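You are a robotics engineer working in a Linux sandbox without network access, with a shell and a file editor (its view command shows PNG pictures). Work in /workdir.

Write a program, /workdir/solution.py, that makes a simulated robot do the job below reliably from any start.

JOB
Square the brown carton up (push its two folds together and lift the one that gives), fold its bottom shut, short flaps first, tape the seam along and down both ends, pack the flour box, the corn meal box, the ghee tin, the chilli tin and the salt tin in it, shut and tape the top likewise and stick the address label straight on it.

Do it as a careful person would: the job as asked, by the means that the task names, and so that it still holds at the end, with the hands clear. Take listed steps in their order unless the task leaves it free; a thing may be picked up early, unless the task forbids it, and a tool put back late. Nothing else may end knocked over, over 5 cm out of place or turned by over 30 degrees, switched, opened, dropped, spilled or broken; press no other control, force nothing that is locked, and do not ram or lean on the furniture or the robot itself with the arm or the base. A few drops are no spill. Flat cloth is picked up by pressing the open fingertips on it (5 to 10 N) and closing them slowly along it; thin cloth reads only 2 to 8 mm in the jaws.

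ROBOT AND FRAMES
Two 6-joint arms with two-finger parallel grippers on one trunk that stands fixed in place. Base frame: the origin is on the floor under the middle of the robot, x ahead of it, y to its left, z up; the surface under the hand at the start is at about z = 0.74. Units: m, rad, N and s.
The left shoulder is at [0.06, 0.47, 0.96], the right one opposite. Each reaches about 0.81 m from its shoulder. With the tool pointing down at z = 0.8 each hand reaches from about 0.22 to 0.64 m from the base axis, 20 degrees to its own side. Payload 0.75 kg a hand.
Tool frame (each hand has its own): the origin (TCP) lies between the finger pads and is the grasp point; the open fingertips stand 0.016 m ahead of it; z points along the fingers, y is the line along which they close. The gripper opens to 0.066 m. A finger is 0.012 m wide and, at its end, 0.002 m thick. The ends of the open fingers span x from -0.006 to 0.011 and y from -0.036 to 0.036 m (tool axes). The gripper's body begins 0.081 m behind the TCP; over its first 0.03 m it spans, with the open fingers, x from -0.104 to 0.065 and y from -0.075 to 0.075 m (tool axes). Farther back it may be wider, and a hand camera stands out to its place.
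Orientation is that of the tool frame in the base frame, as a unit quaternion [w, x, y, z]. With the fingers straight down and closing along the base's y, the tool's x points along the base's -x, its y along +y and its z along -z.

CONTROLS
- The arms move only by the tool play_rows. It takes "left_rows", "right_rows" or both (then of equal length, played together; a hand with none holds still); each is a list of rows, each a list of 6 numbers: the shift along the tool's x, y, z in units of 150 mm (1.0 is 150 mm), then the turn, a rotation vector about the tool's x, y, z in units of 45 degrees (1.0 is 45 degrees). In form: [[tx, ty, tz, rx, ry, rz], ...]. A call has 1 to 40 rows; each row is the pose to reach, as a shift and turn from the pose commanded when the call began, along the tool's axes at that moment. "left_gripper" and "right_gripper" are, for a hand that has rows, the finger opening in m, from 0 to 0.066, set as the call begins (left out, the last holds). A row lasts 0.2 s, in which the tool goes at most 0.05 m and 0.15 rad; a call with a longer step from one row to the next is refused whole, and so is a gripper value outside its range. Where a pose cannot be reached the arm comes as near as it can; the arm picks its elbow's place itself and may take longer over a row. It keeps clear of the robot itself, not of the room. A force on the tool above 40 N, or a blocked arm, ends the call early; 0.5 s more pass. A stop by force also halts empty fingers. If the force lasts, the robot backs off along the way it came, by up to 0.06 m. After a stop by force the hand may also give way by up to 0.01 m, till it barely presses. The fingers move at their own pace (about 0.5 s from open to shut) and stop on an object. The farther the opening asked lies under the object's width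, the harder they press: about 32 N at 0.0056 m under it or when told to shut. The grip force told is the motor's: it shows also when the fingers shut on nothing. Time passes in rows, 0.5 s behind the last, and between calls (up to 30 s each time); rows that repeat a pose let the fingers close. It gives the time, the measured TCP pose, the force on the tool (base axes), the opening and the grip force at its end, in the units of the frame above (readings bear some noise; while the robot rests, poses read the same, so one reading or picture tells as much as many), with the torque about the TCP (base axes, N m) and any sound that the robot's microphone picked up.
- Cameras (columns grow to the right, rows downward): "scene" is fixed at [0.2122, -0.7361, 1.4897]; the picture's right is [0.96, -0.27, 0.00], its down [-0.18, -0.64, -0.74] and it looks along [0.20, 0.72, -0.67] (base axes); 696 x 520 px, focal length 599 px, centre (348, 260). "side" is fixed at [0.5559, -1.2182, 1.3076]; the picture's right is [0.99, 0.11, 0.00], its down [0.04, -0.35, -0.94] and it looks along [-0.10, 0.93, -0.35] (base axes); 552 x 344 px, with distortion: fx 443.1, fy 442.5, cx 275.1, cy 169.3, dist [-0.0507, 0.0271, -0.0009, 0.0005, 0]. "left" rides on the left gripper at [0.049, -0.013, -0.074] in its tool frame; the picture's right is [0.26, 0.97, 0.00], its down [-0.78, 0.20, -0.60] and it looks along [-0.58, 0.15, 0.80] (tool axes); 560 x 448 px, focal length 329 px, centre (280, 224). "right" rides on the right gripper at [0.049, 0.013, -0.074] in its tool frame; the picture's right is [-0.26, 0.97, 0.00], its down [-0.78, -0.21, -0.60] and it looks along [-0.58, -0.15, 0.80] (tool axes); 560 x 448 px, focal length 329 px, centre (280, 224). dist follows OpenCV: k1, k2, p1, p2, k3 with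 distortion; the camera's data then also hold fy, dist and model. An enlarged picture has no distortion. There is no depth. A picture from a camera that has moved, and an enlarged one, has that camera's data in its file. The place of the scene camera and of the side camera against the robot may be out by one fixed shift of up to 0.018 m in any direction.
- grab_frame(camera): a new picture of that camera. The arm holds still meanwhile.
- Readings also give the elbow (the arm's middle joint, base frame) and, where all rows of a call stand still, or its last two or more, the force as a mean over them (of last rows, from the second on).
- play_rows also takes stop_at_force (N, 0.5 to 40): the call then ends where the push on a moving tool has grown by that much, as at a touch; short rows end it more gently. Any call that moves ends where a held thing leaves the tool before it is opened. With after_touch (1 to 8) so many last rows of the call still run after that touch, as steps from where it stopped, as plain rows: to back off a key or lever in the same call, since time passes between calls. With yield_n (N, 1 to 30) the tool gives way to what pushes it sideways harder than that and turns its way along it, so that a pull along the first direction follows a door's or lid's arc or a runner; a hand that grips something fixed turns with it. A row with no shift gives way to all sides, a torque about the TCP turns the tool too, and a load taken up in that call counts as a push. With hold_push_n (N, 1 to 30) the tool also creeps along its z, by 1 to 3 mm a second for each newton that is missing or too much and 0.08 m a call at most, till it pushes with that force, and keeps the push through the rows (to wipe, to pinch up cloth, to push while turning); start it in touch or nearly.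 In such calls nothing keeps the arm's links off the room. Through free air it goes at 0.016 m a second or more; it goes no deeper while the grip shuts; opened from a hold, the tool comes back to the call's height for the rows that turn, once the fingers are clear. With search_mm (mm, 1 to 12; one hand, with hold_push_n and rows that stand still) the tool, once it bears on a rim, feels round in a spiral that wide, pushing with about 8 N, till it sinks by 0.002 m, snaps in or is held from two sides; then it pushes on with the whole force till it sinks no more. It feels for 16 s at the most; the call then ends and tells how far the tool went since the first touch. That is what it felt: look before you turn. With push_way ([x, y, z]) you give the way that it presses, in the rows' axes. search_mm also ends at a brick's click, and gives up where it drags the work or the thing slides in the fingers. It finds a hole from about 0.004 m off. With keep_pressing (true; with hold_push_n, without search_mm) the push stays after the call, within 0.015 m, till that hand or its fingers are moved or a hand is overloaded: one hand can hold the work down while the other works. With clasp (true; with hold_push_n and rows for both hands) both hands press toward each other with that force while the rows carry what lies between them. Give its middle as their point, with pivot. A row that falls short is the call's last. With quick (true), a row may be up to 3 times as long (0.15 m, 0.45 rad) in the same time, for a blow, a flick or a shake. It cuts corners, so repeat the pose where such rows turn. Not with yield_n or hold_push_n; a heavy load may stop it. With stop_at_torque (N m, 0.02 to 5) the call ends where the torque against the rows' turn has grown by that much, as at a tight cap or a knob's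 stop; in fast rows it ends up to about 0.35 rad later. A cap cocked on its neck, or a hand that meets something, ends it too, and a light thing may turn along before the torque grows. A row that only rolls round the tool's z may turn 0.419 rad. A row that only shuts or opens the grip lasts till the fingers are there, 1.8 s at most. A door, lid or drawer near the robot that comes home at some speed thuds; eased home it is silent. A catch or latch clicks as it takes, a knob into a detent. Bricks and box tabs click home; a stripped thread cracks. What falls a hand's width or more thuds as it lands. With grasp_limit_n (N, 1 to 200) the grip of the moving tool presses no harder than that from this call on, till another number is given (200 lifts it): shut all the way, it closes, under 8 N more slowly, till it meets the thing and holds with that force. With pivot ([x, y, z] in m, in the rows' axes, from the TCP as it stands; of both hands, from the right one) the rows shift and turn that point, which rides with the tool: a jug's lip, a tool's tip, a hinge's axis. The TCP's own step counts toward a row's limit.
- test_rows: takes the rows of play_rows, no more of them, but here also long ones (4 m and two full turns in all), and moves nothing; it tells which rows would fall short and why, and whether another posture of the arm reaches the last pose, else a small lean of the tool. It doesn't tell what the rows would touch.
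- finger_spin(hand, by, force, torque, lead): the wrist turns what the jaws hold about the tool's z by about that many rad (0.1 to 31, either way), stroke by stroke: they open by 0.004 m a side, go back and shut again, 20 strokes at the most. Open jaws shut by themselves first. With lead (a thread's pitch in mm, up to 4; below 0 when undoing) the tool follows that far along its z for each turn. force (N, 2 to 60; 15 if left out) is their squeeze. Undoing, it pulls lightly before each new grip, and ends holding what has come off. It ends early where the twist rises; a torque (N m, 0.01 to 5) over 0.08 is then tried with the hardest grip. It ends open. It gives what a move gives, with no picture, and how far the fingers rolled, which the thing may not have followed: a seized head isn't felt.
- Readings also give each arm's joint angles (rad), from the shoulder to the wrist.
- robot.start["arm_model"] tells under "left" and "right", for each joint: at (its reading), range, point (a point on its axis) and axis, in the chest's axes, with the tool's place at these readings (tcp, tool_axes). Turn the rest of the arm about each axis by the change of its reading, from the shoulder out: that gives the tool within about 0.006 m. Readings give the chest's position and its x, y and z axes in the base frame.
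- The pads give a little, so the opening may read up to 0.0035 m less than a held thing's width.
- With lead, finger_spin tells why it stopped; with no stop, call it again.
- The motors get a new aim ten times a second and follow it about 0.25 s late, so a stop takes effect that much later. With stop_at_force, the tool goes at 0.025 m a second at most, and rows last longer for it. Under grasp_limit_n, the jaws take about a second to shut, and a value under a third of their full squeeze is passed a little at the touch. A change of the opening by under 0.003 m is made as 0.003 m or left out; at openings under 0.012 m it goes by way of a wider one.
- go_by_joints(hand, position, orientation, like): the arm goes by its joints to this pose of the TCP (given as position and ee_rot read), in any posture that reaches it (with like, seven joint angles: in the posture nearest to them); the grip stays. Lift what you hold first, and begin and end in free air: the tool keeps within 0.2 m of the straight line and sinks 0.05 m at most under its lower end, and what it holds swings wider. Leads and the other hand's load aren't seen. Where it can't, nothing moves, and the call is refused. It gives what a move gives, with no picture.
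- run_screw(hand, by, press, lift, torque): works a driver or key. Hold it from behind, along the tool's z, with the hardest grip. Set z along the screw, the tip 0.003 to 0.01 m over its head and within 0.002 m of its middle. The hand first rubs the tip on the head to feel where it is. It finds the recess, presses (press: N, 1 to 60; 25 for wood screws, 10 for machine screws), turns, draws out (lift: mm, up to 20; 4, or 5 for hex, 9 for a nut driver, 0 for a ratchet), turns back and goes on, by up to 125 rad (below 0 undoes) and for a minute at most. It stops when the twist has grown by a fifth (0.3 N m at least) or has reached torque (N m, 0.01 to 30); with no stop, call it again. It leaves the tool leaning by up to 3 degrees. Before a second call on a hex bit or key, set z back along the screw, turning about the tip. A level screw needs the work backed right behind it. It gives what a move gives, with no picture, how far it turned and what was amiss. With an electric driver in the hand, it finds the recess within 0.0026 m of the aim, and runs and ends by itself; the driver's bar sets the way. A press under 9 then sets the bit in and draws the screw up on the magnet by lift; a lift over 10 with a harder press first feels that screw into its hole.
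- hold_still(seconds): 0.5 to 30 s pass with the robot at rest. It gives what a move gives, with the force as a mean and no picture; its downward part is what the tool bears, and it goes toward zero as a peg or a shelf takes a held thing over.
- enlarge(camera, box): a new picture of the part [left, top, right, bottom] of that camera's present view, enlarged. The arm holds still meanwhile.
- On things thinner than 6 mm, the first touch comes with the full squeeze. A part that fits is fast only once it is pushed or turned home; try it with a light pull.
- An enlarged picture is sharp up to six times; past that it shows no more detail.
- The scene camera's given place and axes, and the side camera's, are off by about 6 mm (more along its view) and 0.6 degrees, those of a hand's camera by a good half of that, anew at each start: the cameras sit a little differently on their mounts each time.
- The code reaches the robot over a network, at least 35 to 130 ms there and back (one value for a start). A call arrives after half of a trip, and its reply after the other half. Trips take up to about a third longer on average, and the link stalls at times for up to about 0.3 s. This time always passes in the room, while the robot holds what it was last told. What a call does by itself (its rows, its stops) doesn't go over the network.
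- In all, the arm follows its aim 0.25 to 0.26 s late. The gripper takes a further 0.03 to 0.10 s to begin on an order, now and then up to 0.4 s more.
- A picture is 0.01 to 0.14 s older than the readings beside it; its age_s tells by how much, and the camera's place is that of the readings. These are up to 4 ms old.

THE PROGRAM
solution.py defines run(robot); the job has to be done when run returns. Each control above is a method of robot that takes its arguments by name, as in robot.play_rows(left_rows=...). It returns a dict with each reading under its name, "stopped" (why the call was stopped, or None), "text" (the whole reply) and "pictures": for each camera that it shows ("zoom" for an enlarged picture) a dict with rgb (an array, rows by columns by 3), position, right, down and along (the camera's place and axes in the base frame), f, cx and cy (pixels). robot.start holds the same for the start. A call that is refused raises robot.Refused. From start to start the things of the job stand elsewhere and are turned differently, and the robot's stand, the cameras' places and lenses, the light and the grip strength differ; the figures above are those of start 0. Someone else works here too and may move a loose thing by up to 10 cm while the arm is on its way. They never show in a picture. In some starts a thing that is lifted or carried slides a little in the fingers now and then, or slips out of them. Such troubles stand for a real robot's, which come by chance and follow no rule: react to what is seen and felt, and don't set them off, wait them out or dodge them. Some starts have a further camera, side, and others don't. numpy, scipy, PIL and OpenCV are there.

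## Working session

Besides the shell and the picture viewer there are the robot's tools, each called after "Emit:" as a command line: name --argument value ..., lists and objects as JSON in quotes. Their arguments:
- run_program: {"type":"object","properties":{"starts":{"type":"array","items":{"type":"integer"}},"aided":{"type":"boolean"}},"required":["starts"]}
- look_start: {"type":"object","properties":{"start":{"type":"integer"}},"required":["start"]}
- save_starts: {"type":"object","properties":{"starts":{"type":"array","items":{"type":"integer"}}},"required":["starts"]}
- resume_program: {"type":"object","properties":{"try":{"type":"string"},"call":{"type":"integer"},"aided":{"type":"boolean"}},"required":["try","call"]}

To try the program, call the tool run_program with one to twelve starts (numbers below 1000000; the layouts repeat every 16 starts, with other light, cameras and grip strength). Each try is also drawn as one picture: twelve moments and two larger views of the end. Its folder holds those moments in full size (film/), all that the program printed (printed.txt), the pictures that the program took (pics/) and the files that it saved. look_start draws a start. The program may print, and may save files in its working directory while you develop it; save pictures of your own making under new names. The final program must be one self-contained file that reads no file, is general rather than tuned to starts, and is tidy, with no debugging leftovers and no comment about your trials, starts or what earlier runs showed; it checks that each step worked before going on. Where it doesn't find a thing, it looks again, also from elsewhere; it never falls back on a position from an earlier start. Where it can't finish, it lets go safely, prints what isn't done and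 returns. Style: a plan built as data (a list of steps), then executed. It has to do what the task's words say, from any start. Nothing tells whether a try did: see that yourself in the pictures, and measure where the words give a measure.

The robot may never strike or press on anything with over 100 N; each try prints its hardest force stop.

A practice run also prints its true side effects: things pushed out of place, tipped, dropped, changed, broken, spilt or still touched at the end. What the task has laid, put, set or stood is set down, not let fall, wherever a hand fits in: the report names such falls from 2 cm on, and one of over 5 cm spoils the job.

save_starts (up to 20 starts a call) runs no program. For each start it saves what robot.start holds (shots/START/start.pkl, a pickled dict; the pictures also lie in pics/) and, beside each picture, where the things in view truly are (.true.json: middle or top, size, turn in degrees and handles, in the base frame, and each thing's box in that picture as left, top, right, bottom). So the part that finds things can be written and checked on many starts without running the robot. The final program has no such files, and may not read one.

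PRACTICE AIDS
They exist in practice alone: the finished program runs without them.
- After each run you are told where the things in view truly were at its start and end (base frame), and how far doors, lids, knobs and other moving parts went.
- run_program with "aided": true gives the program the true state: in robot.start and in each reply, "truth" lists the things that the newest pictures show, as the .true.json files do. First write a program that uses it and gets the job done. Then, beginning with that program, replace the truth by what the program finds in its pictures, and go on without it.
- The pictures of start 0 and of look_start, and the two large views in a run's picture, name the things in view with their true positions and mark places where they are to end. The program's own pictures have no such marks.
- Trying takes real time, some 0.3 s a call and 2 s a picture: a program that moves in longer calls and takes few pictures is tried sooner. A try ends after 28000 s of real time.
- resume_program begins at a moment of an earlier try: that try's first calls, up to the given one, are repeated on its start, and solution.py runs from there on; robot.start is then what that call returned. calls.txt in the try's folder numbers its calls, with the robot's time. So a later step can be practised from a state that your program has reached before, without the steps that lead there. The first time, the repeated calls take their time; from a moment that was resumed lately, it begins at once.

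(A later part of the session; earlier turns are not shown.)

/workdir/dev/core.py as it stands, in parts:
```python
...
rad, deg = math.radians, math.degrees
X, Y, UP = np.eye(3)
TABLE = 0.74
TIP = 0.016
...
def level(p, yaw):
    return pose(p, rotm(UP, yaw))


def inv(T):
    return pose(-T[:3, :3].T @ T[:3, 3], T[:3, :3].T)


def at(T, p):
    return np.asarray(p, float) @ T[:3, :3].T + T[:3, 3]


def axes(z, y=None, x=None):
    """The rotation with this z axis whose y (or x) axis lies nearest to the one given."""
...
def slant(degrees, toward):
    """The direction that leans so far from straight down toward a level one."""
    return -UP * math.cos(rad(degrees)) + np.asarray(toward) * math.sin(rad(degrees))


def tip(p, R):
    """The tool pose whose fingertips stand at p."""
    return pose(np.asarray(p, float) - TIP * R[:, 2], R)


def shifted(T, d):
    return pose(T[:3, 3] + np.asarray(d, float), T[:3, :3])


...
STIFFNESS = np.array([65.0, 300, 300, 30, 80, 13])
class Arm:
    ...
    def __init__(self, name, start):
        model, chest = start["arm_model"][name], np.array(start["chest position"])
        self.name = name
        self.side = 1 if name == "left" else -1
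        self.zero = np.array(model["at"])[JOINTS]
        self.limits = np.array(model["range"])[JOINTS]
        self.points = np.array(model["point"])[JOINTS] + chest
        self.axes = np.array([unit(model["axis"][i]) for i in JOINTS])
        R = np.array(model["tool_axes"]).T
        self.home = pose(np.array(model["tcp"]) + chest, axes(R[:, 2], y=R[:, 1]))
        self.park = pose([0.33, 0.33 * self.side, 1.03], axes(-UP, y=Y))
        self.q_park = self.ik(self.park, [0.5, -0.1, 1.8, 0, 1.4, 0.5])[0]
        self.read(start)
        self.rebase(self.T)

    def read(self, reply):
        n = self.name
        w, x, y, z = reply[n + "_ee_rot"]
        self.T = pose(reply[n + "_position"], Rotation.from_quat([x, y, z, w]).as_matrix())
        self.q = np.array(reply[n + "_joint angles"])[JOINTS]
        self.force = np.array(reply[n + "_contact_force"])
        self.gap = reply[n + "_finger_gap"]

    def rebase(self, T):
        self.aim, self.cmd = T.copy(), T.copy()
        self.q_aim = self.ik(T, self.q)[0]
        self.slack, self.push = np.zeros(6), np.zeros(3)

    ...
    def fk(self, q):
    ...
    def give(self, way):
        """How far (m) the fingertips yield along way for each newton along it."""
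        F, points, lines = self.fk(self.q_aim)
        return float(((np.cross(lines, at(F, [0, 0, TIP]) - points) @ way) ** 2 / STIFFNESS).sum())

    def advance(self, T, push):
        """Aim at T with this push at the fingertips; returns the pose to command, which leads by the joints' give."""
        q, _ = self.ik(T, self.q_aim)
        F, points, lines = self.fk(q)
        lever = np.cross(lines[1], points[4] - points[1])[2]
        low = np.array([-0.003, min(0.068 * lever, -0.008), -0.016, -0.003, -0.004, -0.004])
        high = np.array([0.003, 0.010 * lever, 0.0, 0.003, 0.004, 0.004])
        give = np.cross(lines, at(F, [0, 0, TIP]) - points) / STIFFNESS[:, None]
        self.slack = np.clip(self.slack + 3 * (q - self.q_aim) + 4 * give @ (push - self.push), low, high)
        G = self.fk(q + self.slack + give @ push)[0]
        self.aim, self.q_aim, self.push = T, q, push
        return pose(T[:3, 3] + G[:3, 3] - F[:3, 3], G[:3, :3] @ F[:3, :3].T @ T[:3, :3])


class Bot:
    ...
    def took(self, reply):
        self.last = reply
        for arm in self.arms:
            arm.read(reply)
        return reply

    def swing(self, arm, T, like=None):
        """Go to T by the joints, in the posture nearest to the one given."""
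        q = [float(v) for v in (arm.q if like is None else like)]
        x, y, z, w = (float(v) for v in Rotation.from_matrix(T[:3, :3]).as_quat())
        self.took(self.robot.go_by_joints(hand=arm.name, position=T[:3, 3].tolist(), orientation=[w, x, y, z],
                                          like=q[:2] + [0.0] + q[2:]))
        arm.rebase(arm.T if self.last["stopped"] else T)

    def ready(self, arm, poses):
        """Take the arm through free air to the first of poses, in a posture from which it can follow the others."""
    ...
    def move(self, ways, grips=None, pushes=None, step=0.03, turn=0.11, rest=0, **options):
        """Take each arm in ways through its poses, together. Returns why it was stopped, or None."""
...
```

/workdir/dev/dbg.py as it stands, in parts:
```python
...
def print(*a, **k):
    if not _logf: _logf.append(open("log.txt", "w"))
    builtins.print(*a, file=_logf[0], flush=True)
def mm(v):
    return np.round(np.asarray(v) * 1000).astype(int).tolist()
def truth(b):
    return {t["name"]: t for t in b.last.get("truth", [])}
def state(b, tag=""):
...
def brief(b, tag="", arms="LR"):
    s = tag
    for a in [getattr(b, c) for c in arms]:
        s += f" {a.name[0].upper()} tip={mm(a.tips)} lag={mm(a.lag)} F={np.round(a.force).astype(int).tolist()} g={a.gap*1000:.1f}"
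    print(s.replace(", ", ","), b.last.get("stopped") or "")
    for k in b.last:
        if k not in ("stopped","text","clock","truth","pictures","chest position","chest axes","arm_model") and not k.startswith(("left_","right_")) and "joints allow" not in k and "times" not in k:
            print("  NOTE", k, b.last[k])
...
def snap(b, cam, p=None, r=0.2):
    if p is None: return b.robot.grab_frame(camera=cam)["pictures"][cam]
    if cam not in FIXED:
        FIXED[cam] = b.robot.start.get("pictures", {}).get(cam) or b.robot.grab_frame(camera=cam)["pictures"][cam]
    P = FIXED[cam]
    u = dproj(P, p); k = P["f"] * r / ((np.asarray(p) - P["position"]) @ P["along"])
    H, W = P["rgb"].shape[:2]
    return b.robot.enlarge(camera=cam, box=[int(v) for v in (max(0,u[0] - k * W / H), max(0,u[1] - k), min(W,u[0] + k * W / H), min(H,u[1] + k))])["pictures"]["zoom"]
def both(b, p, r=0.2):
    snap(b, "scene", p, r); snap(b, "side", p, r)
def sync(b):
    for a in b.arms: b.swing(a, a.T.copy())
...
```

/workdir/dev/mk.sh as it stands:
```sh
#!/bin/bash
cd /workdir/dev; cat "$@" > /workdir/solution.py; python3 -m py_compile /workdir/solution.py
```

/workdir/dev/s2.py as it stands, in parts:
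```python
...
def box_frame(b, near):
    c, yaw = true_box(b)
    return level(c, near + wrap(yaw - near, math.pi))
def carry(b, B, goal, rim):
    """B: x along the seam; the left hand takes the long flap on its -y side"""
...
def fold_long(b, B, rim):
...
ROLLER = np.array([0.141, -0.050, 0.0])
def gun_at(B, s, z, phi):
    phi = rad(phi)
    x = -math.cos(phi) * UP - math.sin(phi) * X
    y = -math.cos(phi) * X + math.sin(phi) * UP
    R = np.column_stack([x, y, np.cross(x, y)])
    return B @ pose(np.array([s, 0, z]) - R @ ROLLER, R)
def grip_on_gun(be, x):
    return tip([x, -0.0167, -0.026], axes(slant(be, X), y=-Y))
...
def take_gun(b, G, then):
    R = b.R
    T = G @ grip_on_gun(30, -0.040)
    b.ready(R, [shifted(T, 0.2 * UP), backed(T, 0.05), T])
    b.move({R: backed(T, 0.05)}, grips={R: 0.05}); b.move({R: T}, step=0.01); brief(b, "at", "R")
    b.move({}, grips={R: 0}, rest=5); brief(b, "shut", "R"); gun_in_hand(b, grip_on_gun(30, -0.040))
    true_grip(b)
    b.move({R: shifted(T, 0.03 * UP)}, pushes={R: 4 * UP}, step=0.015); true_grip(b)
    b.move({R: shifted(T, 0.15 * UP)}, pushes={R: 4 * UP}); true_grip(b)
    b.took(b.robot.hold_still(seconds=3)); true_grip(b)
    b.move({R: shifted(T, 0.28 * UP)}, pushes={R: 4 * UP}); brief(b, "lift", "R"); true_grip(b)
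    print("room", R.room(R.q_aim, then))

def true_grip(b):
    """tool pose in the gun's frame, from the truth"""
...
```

View /tmp/m.png

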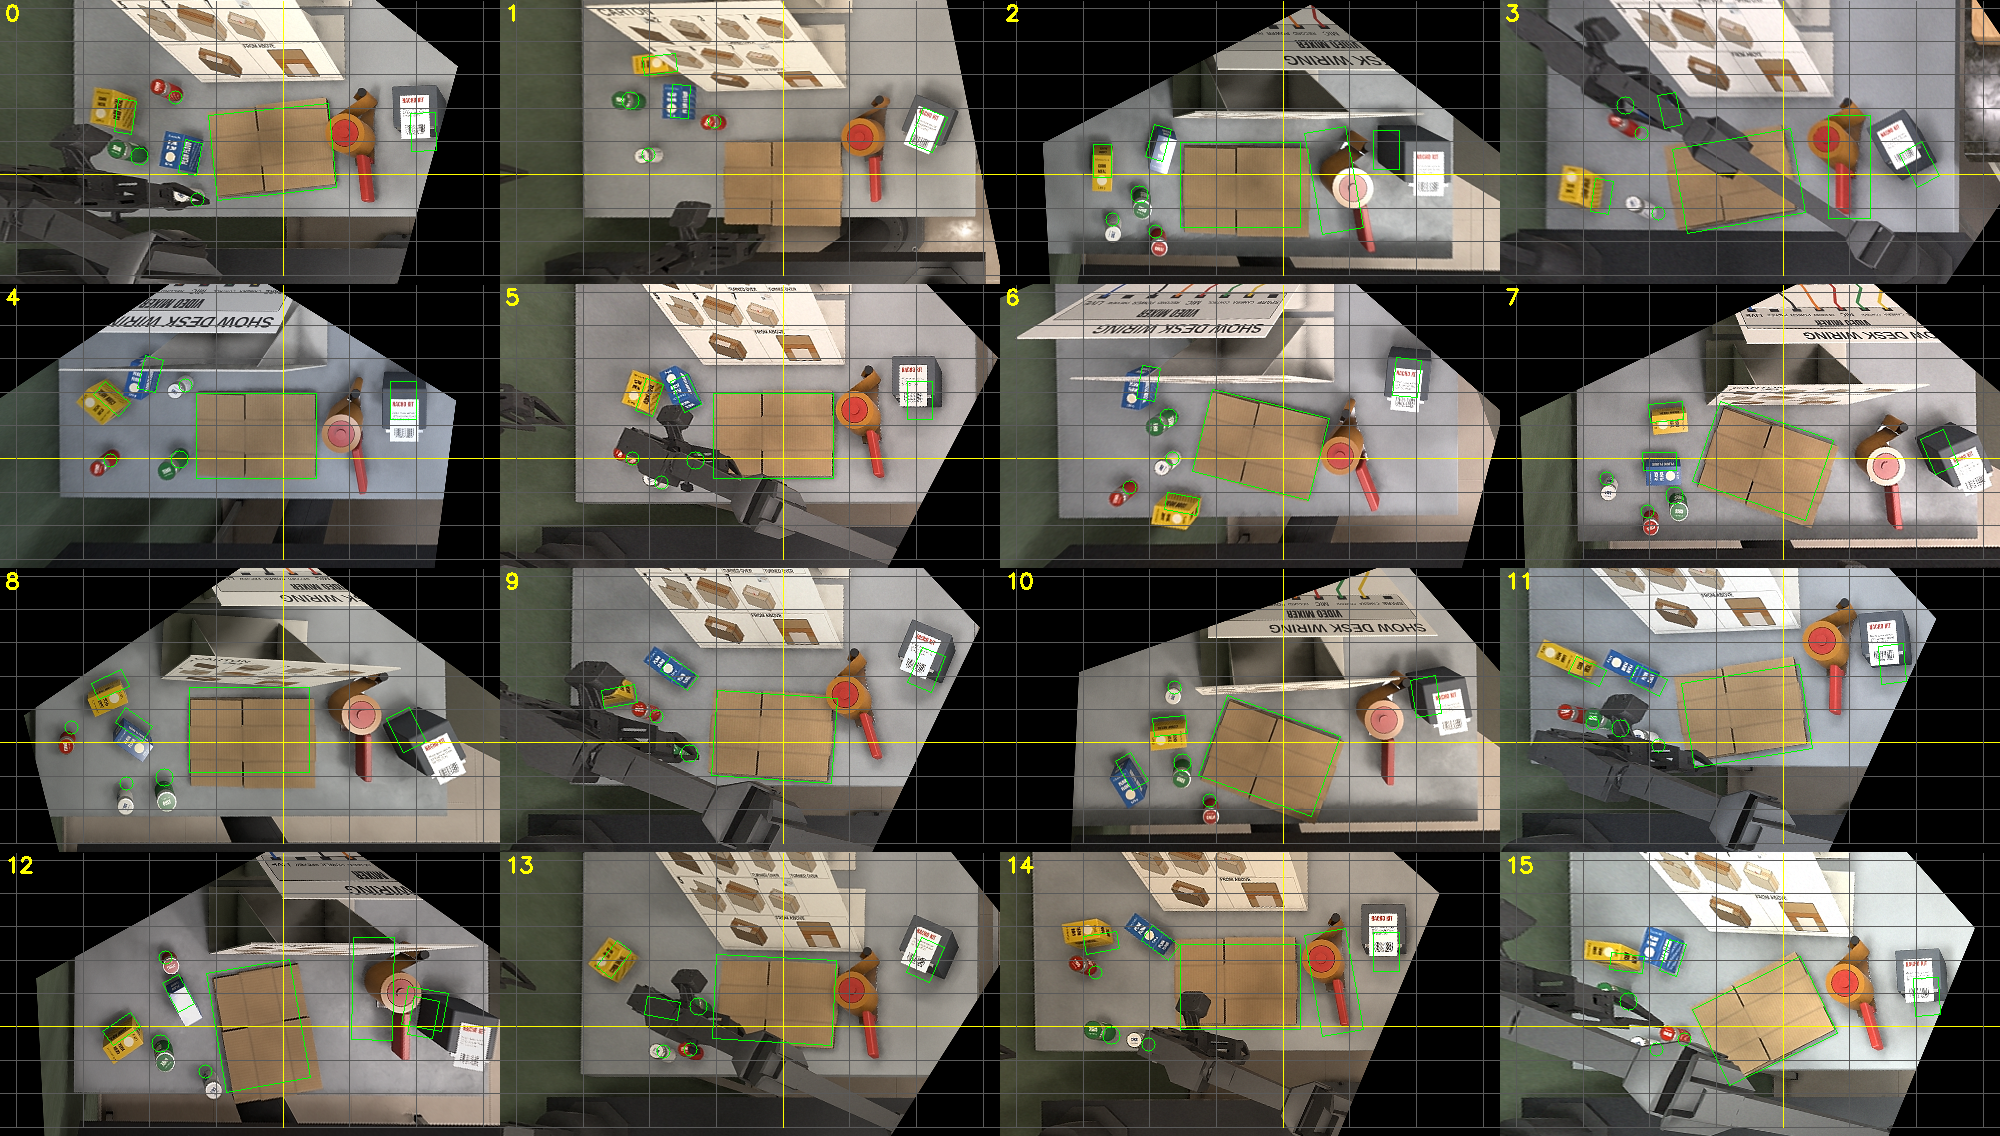

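```bash
cd /workdir/dev; python3 - <<'E'
s=open('core.py').read()
s=s.replace('''        give = np.cross(lines, at(F, [0, 0, TIP]) - points) / STIFFNESS[:, None]
        self.slack = np.clip(self.slack + 3 * (q - self.q_aim) + 4 * give @ (push - self.push), low, high)
        G = self.fk(q + self.slack + give @ push)[0]
''','''        give = np.cross(lines, at(F, self.contact) - points) / STIFFNESS[:, None]
        sag = np.cross(lines, at(F, self.burden[1]) - points)[:, 2] * self.burden[0] / STIFFNESS
        self.slack = np.clip(self.slack + 3 * (q - self.q_aim) + 4 * give @ (push - self.push), low, high)
        G = self.fk(q + self.slack + sag + give @ push)[0]
''')
s=s.replace('''        self.read(start)
        self.rebase(self.T)
''','''        self.hold(None)
        self.read(start)
        self.rebase(self.T)
''')
s=s.replace('''    def rebase(self, T):''','''    def hold(self, weight, middle=(0, 0, 0), contact=(0, 0, TIP)):
        """Note what the hand carries: its weight (N), its middle and the point that it pushes with (tool frame)."""
        self.burden, self.contact = (weight or 0.0, np.array(middle, float)), np.array(contact, float)

    def rebase(self, T):''')
s=s.replace('''return float(((np.cross(lines, at(F, [0, 0, TIP]) - points) @ way)''','''return float(((np.cross(lines, at(F, self.contact) - points) @ way)''')
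open('core.py','w').write(s)
s=open('s2.py').read()
old=s[s.index("    b.move({R: shifted(T, 0.03 * UP)}"):s.index('    print("room", R.room')]
s=s.replace(old,'''    hold_gun(R, grip_on_gun(46, -0.038))
    b.move({R: shifted(T, 0.28 * UP)}); brief(b, "lift", "R"); true_grip(b)
''')
s+='''
def hold_gun(R, H):
    R.hold(4.0, at(inv(H), [0.025, 0, -0.004]), at(inv(H), ROLLER))
'''
open('s2.py','w').write(s)
E
cat > e14.py <<'E'
def main(b):
    sync(b); L, R = b.L, b.R
    b.took(b.robot.hold_still(seconds=0.5))
    rim = 0.9165 - TABLE
    b.move({R: tip([0.30, -0.28, 1.05], axes(-UP, y=Y))})
    carry(b, box_frame(b, rad(90)), level([0.355, 0.012, TABLE], rad(153)), rim)
    B = box_frame(b, rad(148)); print(B[:3, 3], deg(math.atan2(B[1, 0], B[0, 0])))
    fold_long(b, B, rim)
    B = box_frame(b, rad(148)); print(B[:3, 3], deg(math.atan2(B[1, 0], B[0, 0])))
    H = grip_on_gun(46, -0.038)
    then = [gun_at(B, -0.15, rim + 0.03, 15) @ H, gun_at(B, -0.14, rim - 0.05, 5) @ H, gun_at(B, -0.12, rim + 0.012, 15) @ H, gun_at(B, 0.12, rim + 0.012, 30) @ H, gun_at(B, 0.12, rim - 0.05, 55) @ H]
    take_gun(b, level([0.506, -0.183, 0.769], rad(-1)), then)
    b.move({R: then[0]}); brief(b, "hang", "R"); true_grip(b)
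    press = lambda z: B @ tip([0.035, 0, rim + z], axes(slant(20, -X), x=X))
    b.ready(L, [press(0.08), press(0)])
    b.move({L: press(0.06)}, grips={L: 0.066})
    b.move({L: press(0.015)}, pushes={L: -8 * UP}, step=0.01); brief(b, "press", "L"); state(b)
    b.move({L: press(0.015)}, grips={L: 0.035}, pushes={L: -8 * UP}, rest=1); brief(b, "press", "L"); state(b)
    b.move({L: press(0.006)}, pushes={L: -18 * UP}, step=0.01, rest=1); brief(b, "press", "L"); state(b)
    both(b, at(B, (rim + 0.05) * UP), 0.25)
E
./mk.sh core.py dbg.py s1.py s2.py e14.py
```

```text
(no output)
```

Emit:
resume_program --try "038_start8" --call 65 --aided true

```text
start 8: the program ran to its end; ended at 253 s after 42 calls; force stops 0; side effects: kit carton back bottom is still touched; kit carton front bottom is still touched; kit gun is still touched; picture: runs/043_start8/film.png
truly, at the start (base frame, m): brown carton middle [0.438, 0.176, 0.742], turned -90.0 degrees; flour box middle [0.456, 0.448, 0.761], turned -35.0 degrees; brown carton inside top [0.394, 0.176, 0.818], turned -90.0 degrees; corn meal box middle [0.575, 0.519, 0.761], turned 24.0 degrees; ghee tin middle [0.298, 0.356, 0.761], turned -72.0 degrees; chilli tin middle [0.446, 0.635, 0.758], turned -171.0 degrees; salt tin middle [0.28, 0.47, 0.758], turned 159.0 degrees; address label middle [0.438, -0.37, 0.815], turned -64.0 degrees; brown carton back bottom flap middle [0.35, 0.026, 0.751], turned to 0.0 degrees (shut 90.0, open 0.0); brown carton right bottom flap middle [0.354, -0.004, 0.744], turned to -0.0 degrees (shut 90.0, open 0.0); brown carton front bottom flap middle [0.349, 0.176, 0.742], turned to 0.0 degrees (shut 90.0, open 0.0); brown carton back wall middle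 [0.439, 0.026, 0.751], turned to 178.0 degrees (shut 90.0, open 0.0); brown carton left bottom flap middle [0.353, 0.206, 0.748], turned to 0.0 degrees (shut 90.0, open 0.0); brown carton right wall middle [0.439, -0.004, 0.744], turned to 2.0 degrees (shut 90.0, open 0.0); brown carton left wall middle [0.438, 0.206, 0.748], turned to 2.0 degrees (shut 90.0, open 0.0); brown carton back top flap middle [0.527, 0.026, 0.751], turned to 0.0 degrees (shut 90.0, open 0.0)
truly, at the end (base frame, m): brown carton middle [0.333, -0.057, 0.866], turned -27.0 degrees; flour box middle [0.456, 0.448, 0.761], turned -35.0 degrees; brown carton inside top [0.368, 0.011, 0.911], turned -27.0 degrees; corn meal box middle [0.575, 0.519, 0.761], turned 24.0 degrees; ghee tin middle [0.298, 0.356, 0.761], turned -72.0 degrees; chilli tin middle [0.446, 0.635, 0.758], turned -171.0 degrees; salt tin middle [0.28, 0.47, 0.758], turned 159.0 degrees; address label middle [0.438, -0.37, 0.815], turned -64.0 degrees; brown carton left bottom flap middle [0.309, 0.04, 0.911], turned to 92.6 degrees (shut 90.0, open 0.0); brown carton front bottom flap middle [0.351, -0.023, 0.917], turned to 90.4 degrees (shut 90.0, open 0.0); brown carton back bottom flap middle [0.391, 0.043, 0.918], turned to 89.3 degrees (shut 90.0, open 0.0); red tape gun middle [0.511, -0.059, 1.095], turned -22.0 degrees; brown carton left wall middle [0.276, 0.059, 0.866], turned to 87.9 degrees (shut 90.0, open 0.0); brown carton back wall middle [0.408, 0.077, 0.866], turned to 92.1 degrees (shut 90.0, open 0.0); brown carton right bottom flap middle [0.432, -0.02, 0.913], turned to 91.0 degrees (shut 90.0, open 0.0); brown carton right wall middle [0.466, -0.039, 0.866], turned to 87.9 degrees (shut 90.0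, open 0.0)
truly, parts that move: brown carton back bottom flap turns from 90 (shut) to 0 (open) degrees: 0 at the start, -2.3 to 90.4 on the way, 89.3 at the end; brown carton right bottom flap turns from 90 (shut) to 0 (open) degrees: -0 at the start, -0 to 91.2 on the way, 91 at the end; brown carton front bottom flap turns from 90 (shut) to 0 (open) degrees: 0 at the start, -1.4 to 90.4 on the way, 90.4 at the end; brown carton back wall turns from 90 (shut) to 0 (open) degrees: 178 at the start, 91.9 to 178 on the way, 92.1 at the end; brown carton left bottom flap turns from 90 (shut) to 0 (open) degrees: 0 at the start, 0 to 92.8 on the way, 92.6 at the end; brown carton right wall turns from 90 (shut) to 0 (open) degrees: 2 at the start, 2 to 88.1 on the way, 87.9 at the end; brown carton left wall turns from 90 (shut) to 0 (open) degrees: 2 at the start, 2 to 88.1 on the way, 87.9 at the end; brown carton back top flap turns from 90 (shut) to 0 (open) degrees: 0 at the start, -1.6 to 1.5 on the way, 1.5 at the end
```

```bash
cd /workdir; dev/lg 200 | tail -32; tail -3 $(ls -d runs/* | tail -1)/calls.txt
```

```text
     Bb=15 Bt=1 C[334, -57, 866] y-27 t90 Fb=17 L=87 Lb=93 R=87 Rb=89
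25 f=7.1 5.9 L tip=[395,62,977] lag=[-3,-2,0] F=[-4,11,4] g=50.5 R tip=[344,-34,973] lag=[2,0,4] F=[-9,-14,0] g=50.2 
     Bb=25 Bt=0 C[333, -58, 866] y-27 t90 Fb=27 L=87 Lb=93 R=87 Rb=89
35 f=7.2 5.1 L tip=[389,52,970] lag=[-1,0,1] F=[7,3,8] g=50.8 R tip=[348,-27,968] lag=[2,1,3] F=[-8,-12,4] g=50.2 
     Bb=39 Bt=0 C[333, -58, 866] y-27 t90 Fb=36 L=88 Lb=93 R=88 Rb=89
48 f=7.2 5.3 L tip=[385,44,960] lag=[-1,0,1] F=[7,0,11] g=50.8 R tip=[352,-18,960] lag=[2,0,1] F=[-9,-11,6] g=50.2 
     Bb=57 Bt=0 C[334, -58, 866] y-27 t90 Fb=49 L=88 Lb=93 R=88 Rb=89
62 f=6.3 6.3 L tip=[382,38,945] lag=[-1,-1,3] F=[5,-1,10] g=51.2 R tip=[356,-11,949] lag=[1,-1,-1] F=[-5,-7,7] g=50.2 
     Bb=79 Bt=1 C[334, -58, 866] y-27 t90 Fb=63 L=88 Lb=93 R=88 Rb=89
76 f=6.7 5.3 L tip=[379,34,935] lag=[1,1,-1] F=[2,-2,14] g=50.5 R tip=[356,-10,932] lag=[2,1,2] F=[4,1,6] g=50.2 
     Bb=90 Bt=-2 C[332, -60, 866] y-27 t90 Fb=82 L=88 Lb=93 R=88 Rb=90
90 f=12.1 6.6 L tip=[384,34,935] lag=[-4,1,-13] F=[5,-5,23] g=50.5 R tip=[359,-9,924] lag=[-1,-1,-3] F=[1,0,10] g=50.2 
     Bb=90 Bt=0 C[333, -58, 866] y-27 t90 Fb=90 L=88 Lb=93 R=88 Rb=91
 L tip=[384,34,935] lag=[-4,1,-13] F=[-3,2,22] g=50.5 R tip=[359,-9,924] lag=[0,0,-2] F=[-3,-3,12] g=50.2 
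    90 Bb=90 Bt=0 C[333, -58, 866] y-27 t90 Fb=90 L=88 Lb=93 R=88 Rb=91
    off Bb=50 Bt=2 C[334, -56, 866] y-27 t90 Fb=49 L=88 Lb=93 R=88 Rb=89
[0.369 0.012 0.74 ] 153.0
at R tip=[466,-199,743] lag=[-1,0,0] F=[-7,-7,6] g=50.2 
shut R tip=[468,-198,744] lag=[-2,-1,-1] F=[-6,-5,7] g=22.3 
   gun off: centre [-1, 0, -1] handle [0, 1, -1] tilt 0 expected 0 gap 0.0223
   grip: tips [-39, -17, -25] beta 29.9 lean -0.1 gap 0.0223
lift R tip=[466,-200,1020] lag=[0,1,3] F=[1,1,-11] g=21.7 
   grip: tips [-38, -17, -26] beta 46.2 lean -2.2 gap 0.0217
room 0.4511527687045741
hang R tip=[501,-27,1127] lag=[1,1,1] F=[-15,-14,-12] g=21.7 
   grip: tips [-37, -16, -25] beta 47.0 lean -2.0 gap 0.0217
press L tip=[336,28,929] lag=[2,0,2] F=[-2,3,10] g=65.4 
     Bb=81 C[334, -56, 866] y-27 t90 Fb=85 L=88 Lb=93 R=88 Rb=89
press L tip=[335,28,926] lag=[3,-1,5] F=[-1,3,8] g=36.0 
     Bb=87 C[334, -55, 866] y-27 t90 Fb=89 L=88 Lb=93 R=88 Rb=90
press L tip=[334,26,924] lag=[4,2,-1] F=[4,-7,27] g=35.7 
     Bb=89 C[333, -57, 866] y-27 t90 Fb=90 L=88 Lb=93 R=88 Rb=91
105 252.4 s play_rows
106 252.5 s enlarge
107 252.6 s enlarge
```

```bash
cd /workdir/dev; cat > e15.py <<'E'
def extra(b):
    for n, t in truth(b).items():
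        if not any(k in n for k in ("carton", " tin", " box", "label", "gun")): print("   NEW", t)
def main(b):
    L, R = b.L, b.R
    b.swing(R, R.T.copy())
    b.took(b.robot.hold_still(seconds=0.5))
    B = box_frame(b, rad(148)); lead = B[:3, 0]; top = 0.1788
    H = true_grip(b); hold_gun(R, H)
    def go(pts, push, tag, **k):
        b.move({R: [gun_at(B, s, top + z, phi) @ H for s, z, phi in pts]}, pushes={R: push}, step=k.pop("step", 0.008), **k)
        h = true_grip(b); roll = at(inv(B), at(R.T @ inv(h), ROLLER)) - top * UP
        brief(b, f"{tag} roller={mm(roll)}", "R"); extra(b)
    look = lambda s, z: snap(b, "side", at(B, [s, 0, top + z]), 0.07)
    p = 2
    go([(-0.145, 0.0, 8), (-0.135, -0.06, p)], 0 * UP, "beside", step=0.02)
    z = -0.06
    for f in (1, 2, 3, 4, 5):
        go([(-0.125, z, p)], f * lead, f"wall {f}")
        z += 0.008
        go([(-0.125, z, p)], f * lead + 1 * UP, f"up {f}")
    state(b); look(-0.11, -0.03)
    go([(-0.125, -0.004, 5)], 4 * lead + 2 * UP, "edge")
    go([(-0.125, 0.01, 8), (-0.118, 0.022, 12)], 2 * lead + 3 * UP, "edge"); look(-0.11, -0.03)
    go([(-0.105, 0.022, 12), (-0.095, 0.016, 12)], 3 * lead - 3 * UP, "top")
    go([(-0.04, 0.016, 12)], 3 * lead - 7 * UP, "top"); state(b); look(-0.09, -0.02); snap(b, "scene", at(B, [-0.09, 0, top]), 0.08)
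E
./mk.sh core.py dbg.py s1.py s2.py e15.py
```

```text
(no output)
```

Emit:
resume_program --try "043_start8" --call 107 --aided true

```text
start 8: the program ran to its end; ended at 272 s after 23 calls; force stops 0; side effects: kit carton back bottom is still touched; kit carton front bottom is still touched; kit gun is still touched; picture: runs/044_start8/film.png
truly, at the start (base frame, m): brown carton middle [0.438, 0.176, 0.742], turned -90.0 degrees; flour box middle [0.456, 0.448, 0.761], turned -35.0 degrees; brown carton inside top [0.394, 0.176, 0.818], turned -90.0 degrees; corn meal box middle [0.575, 0.519, 0.761], turned 24.0 degrees; ghee tin middle [0.298, 0.356, 0.761], turned -72.0 degrees; chilli tin middle [0.446, 0.635, 0.758], turned -171.0 degrees; salt tin middle [0.28, 0.47, 0.758], turned 159.0 degrees; address label middle [0.438, -0.37, 0.815], turned -64.0 degrees; brown carton back bottom flap middle [0.35, 0.026, 0.751], turned to 0.0 degrees (shut 90.0, open 0.0); brown carton right bottom flap middle [0.354, -0.004, 0.744], turned to -0.0 degrees (shut 90.0, open 0.0); brown carton front bottom flap middle [0.349, 0.176, 0.742], turned to 0.0 degrees (shut 90.0, open 0.0); brown carton back wall middle [0.439, 0.026, 0.751], turned to 178.0 degrees (shut 90.0, open 0.0); brown carton left bottom flap middle [0.353, 0.206, 0.748], turned to 0.0 degrees (shut 90.0, open 0.0); brown carton right wall middle [0.439, -0.004, 0.744], turned to 2.0 degrees (shut 90.0, open 0.0); brown carton left wall middle [0.438, 0.206, 0.748], turned to 2.0 degrees (shut 90.0, open 0.0); brown carton back top flap middle [0.527, 0.026, 0.751], turned to 0.0 degrees (shut 90.0, open 0.0)
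truly, at the end (base frame, m): brown carton middle [0.333, -0.059, 0.866], turned -27.0 degrees; flour box middle [0.456, 0.448, 0.761], turned -35.0 degrees; brown carton inside top [0.367, 0.01, 0.911], turned -27.0 degrees; corn meal box middle [0.575, 0.519, 0.761], turned 24.0 degrees; ghee tin middle [0.298, 0.356, 0.761], turned -72.0 degrees; chilli tin middle [0.446, 0.635, 0.758], turned -171.0 degrees; salt tin middle [0.28, 0.47, 0.758], turned 159.0 degrees; address label middle [0.438, -0.37, 0.815], turned -64.0 degrees; brown carton left bottom flap middle [0.308, 0.038, 0.911], turned to 92.6 degrees (shut 90.0, open 0.0); brown carton front bottom flap middle [0.35, -0.025, 0.917], turned to 90.4 degrees (shut 90.0, open 0.0); brown carton back bottom flap middle [0.389, 0.042, 0.917], turned to 89.6 degrees (shut 90.0, open 0.0); red tape gun middle [0.42, -0.016, 1.079], turned -17.0 degrees; brown carton left wall middle [0.274, 0.056, 0.866], turned to 87.8 degrees (shut 90.0, open 0.0); brown carton back wall middle [0.407, 0.076, 0.866], turned to 92.2 degrees (shut 90.0, open 0.0); brown carton right bottom flap middle [0.432, -0.021, 0.913], turned to 91.0 degrees (shut 90.0, open 0.0); brown carton right wall middle [0.465, -0.04, 0.866], turned to 87.8 degrees (shut 90.0, open 0.0)
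truly, parts that move: brown carton back bottom flap turns from 90 (shut) to 0 (open) degrees: 0 at the start, -2.3 to 90.4 on the way, 89.6 at the end; brown carton right bottom flap turns from 90 (shut) to 0 (open) degrees: -0 at the start, -0 to 91.2 on the way, 91 at the end; brown carton front bottom flap turns from 90 (shut) to 0 (open) degrees: 0 at the start, -1.4 to 90.4 on the way, 90.4 at the end; brown carton back wall turns from 90 (shut) to 0 (open) degrees: 178 at the start, 91.9 to 178 on the way, 92.2 at the end; brown carton left bottom flap turns from 90 (shut) to 0 (open) degrees: 0 at the start, 0 to 92.8 on the way, 92.6 at the end; brown carton right wall turns from 90 (shut) to 0 (open) degrees: 2 at the start, 2 to 88.1 on the way, 87.8 at the end; brown carton left wall turns from 90 (shut) to 0 (open) degrees: 2 at the start, 2 to 88.1 on the way, 87.8 at the end; brown carton back top flap turns from 90 (shut) to 0 (open) degrees: 0 at the start, -1.6 to 1.5 on the way, 1.5 at the end
```

```bash
cd /workdir; dev/lg 200; tail -3 $(ls -d runs/* | tail -1)/calls.txt; rm -f /tmp/m.png; python3 dev/mont.py l -c 3 'pics/1[5-9]*zoom.png'
```

```text
   grip: tips [-38, -15, -22] beta 48.4 lean -1.9 gap 0.0217
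   grip: tips [-37, -16, -22] beta 48.7 lean -1.8 gap 0.0217
beside roller=[-138,1,-61] R tip=[524,-47,1037] lag=[-1,2,1] F=[3,2,2] g=21.7 
   grip: tips [-44, -16, -22] beta 48.5 lean -1.8 gap 0.0217
wall 1 roller=[-127,0,-70] R tip=[516,-41,1034] lag=[-3,1,4] F=[22,15,-1] g=21.7 
   grip: tips [-43, -15, -22] beta 49.0 lean -2.4 gap 0.0217
up 1 roller=[-125,-2,-61] R tip=[515,-40,1043] lag=[-1,0,3] F=[7,2,-10] g=21.7 
   grip: tips [-44, -15, -22] beta 49.0 lean -1.8 gap 0.0217
wall 2 roller=[-124,-2,-59] R tip=[514,-39,1045] lag=[0,-1,1] F=[16,10,0] g=21.7 
   grip: tips [-44, -15, -22] beta 48.5 lean -1.0 gap 0.0217
up 2 roller=[-126,-1,-52] R tip=[513,-39,1053] lag=[1,-1,1] F=[-1,-3,-12] g=21.7 
   grip: tips [-44, -15, -22] beta 48.6 lean -0.9 gap 0.0217
wall 3 roller=[-126,-1,-52] R tip=[513,-39,1053] lag=[1,-1,1] F=[3,-2,-7] g=21.7 
   grip: tips [-44, -15, -22] beta 48.9 lean -1.0 gap 0.0217
up 3 roller=[-124,-3,-43] R tip=[512,-38,1063] lag=[2,-2,0] F=[-2,-7,-12] g=21.7 
   grip: tips [-44, -15, -22] beta 48.7 lean 0.4 gap 0.022
wall 4 roller=[-125,-3,-42] R tip=[511,-37,1063] lag=[3,-3,0] F=[-4,-8,-6] g=22.0 
  NOTE heard rip
   grip: tips [-44, -16, -22] beta 49.0 lean 0.6 gap 0.0223
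up 4 roller=[-125,-6,-33] R tip=[510,-36,1073] lag=[4,-4,-2] F=[-10,-13,-13] g=22.3 
   grip: tips [-45, -15, -22] beta 48.1 lean 2.5 gap 0.0229
wall 5 roller=[-125,-4,-34] R tip=[507,-33,1072] lag=[7,-7,-2] F=[2,-4,-1] g=22.9 
  NOTE heard rip
   grip: tips [-45, -16, -22] beta 48.7 lean 3.2 gap 0.0229
up 5 roller=[-126,-6,-29] R tip=[506,-32,1079] lag=[8,-8,0] F=[-9,-13,-12] g=22.9 
     Bb=89 C[333, -59, 866] y-27 t90 Fb=90 L=88 Lb=93 R=88 Rb=91
   grip: tips [-45, -15, -22] beta 48.2 lean 3.3 gap 0.0229
edge roller=[-126,-5,-15] R tip=[497,-27,1093] lag=[8,-9,3] F=[5,0,-11] g=22.9 
   grip: tips [-46, -15, -22] beta 48.5 lean -2.1 gap 0.0217
edge roller=[-98,-10,15] R tip=[469,-10,1124] lag=[10,-13,-1] F=[18,20,5] g=21.7 
  NOTE heard rip
   grip: tips [-46, -15, -22] beta 48.5 lean -1.7 gap 0.0217
top roller=[-71,-8,13] R tip=[445,0,1122] lag=[14,-12,-5] F=[14,16,10] g=21.7 
  NOTE heard rip
   grip: tips [-46, -15, -22] beta 48.9 lean -1.9 gap 0.0217
top roller=[-34,-6,13] R tip=[410,13,1122] lag=[0,0,-5] F=[14,11,9] g=21.7 
  NOTE heard rip
     Bb=90 C[333, -59, 866] y-27 t90 Fb=90 L=88 Lb=93 R=88 Rb=91
128 272.3 s enlarge
129 272.4 s grab_frame
130 272.4 s enlarge
/workdir/runs/044_start8 4 (1040, 2088, 3)
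```

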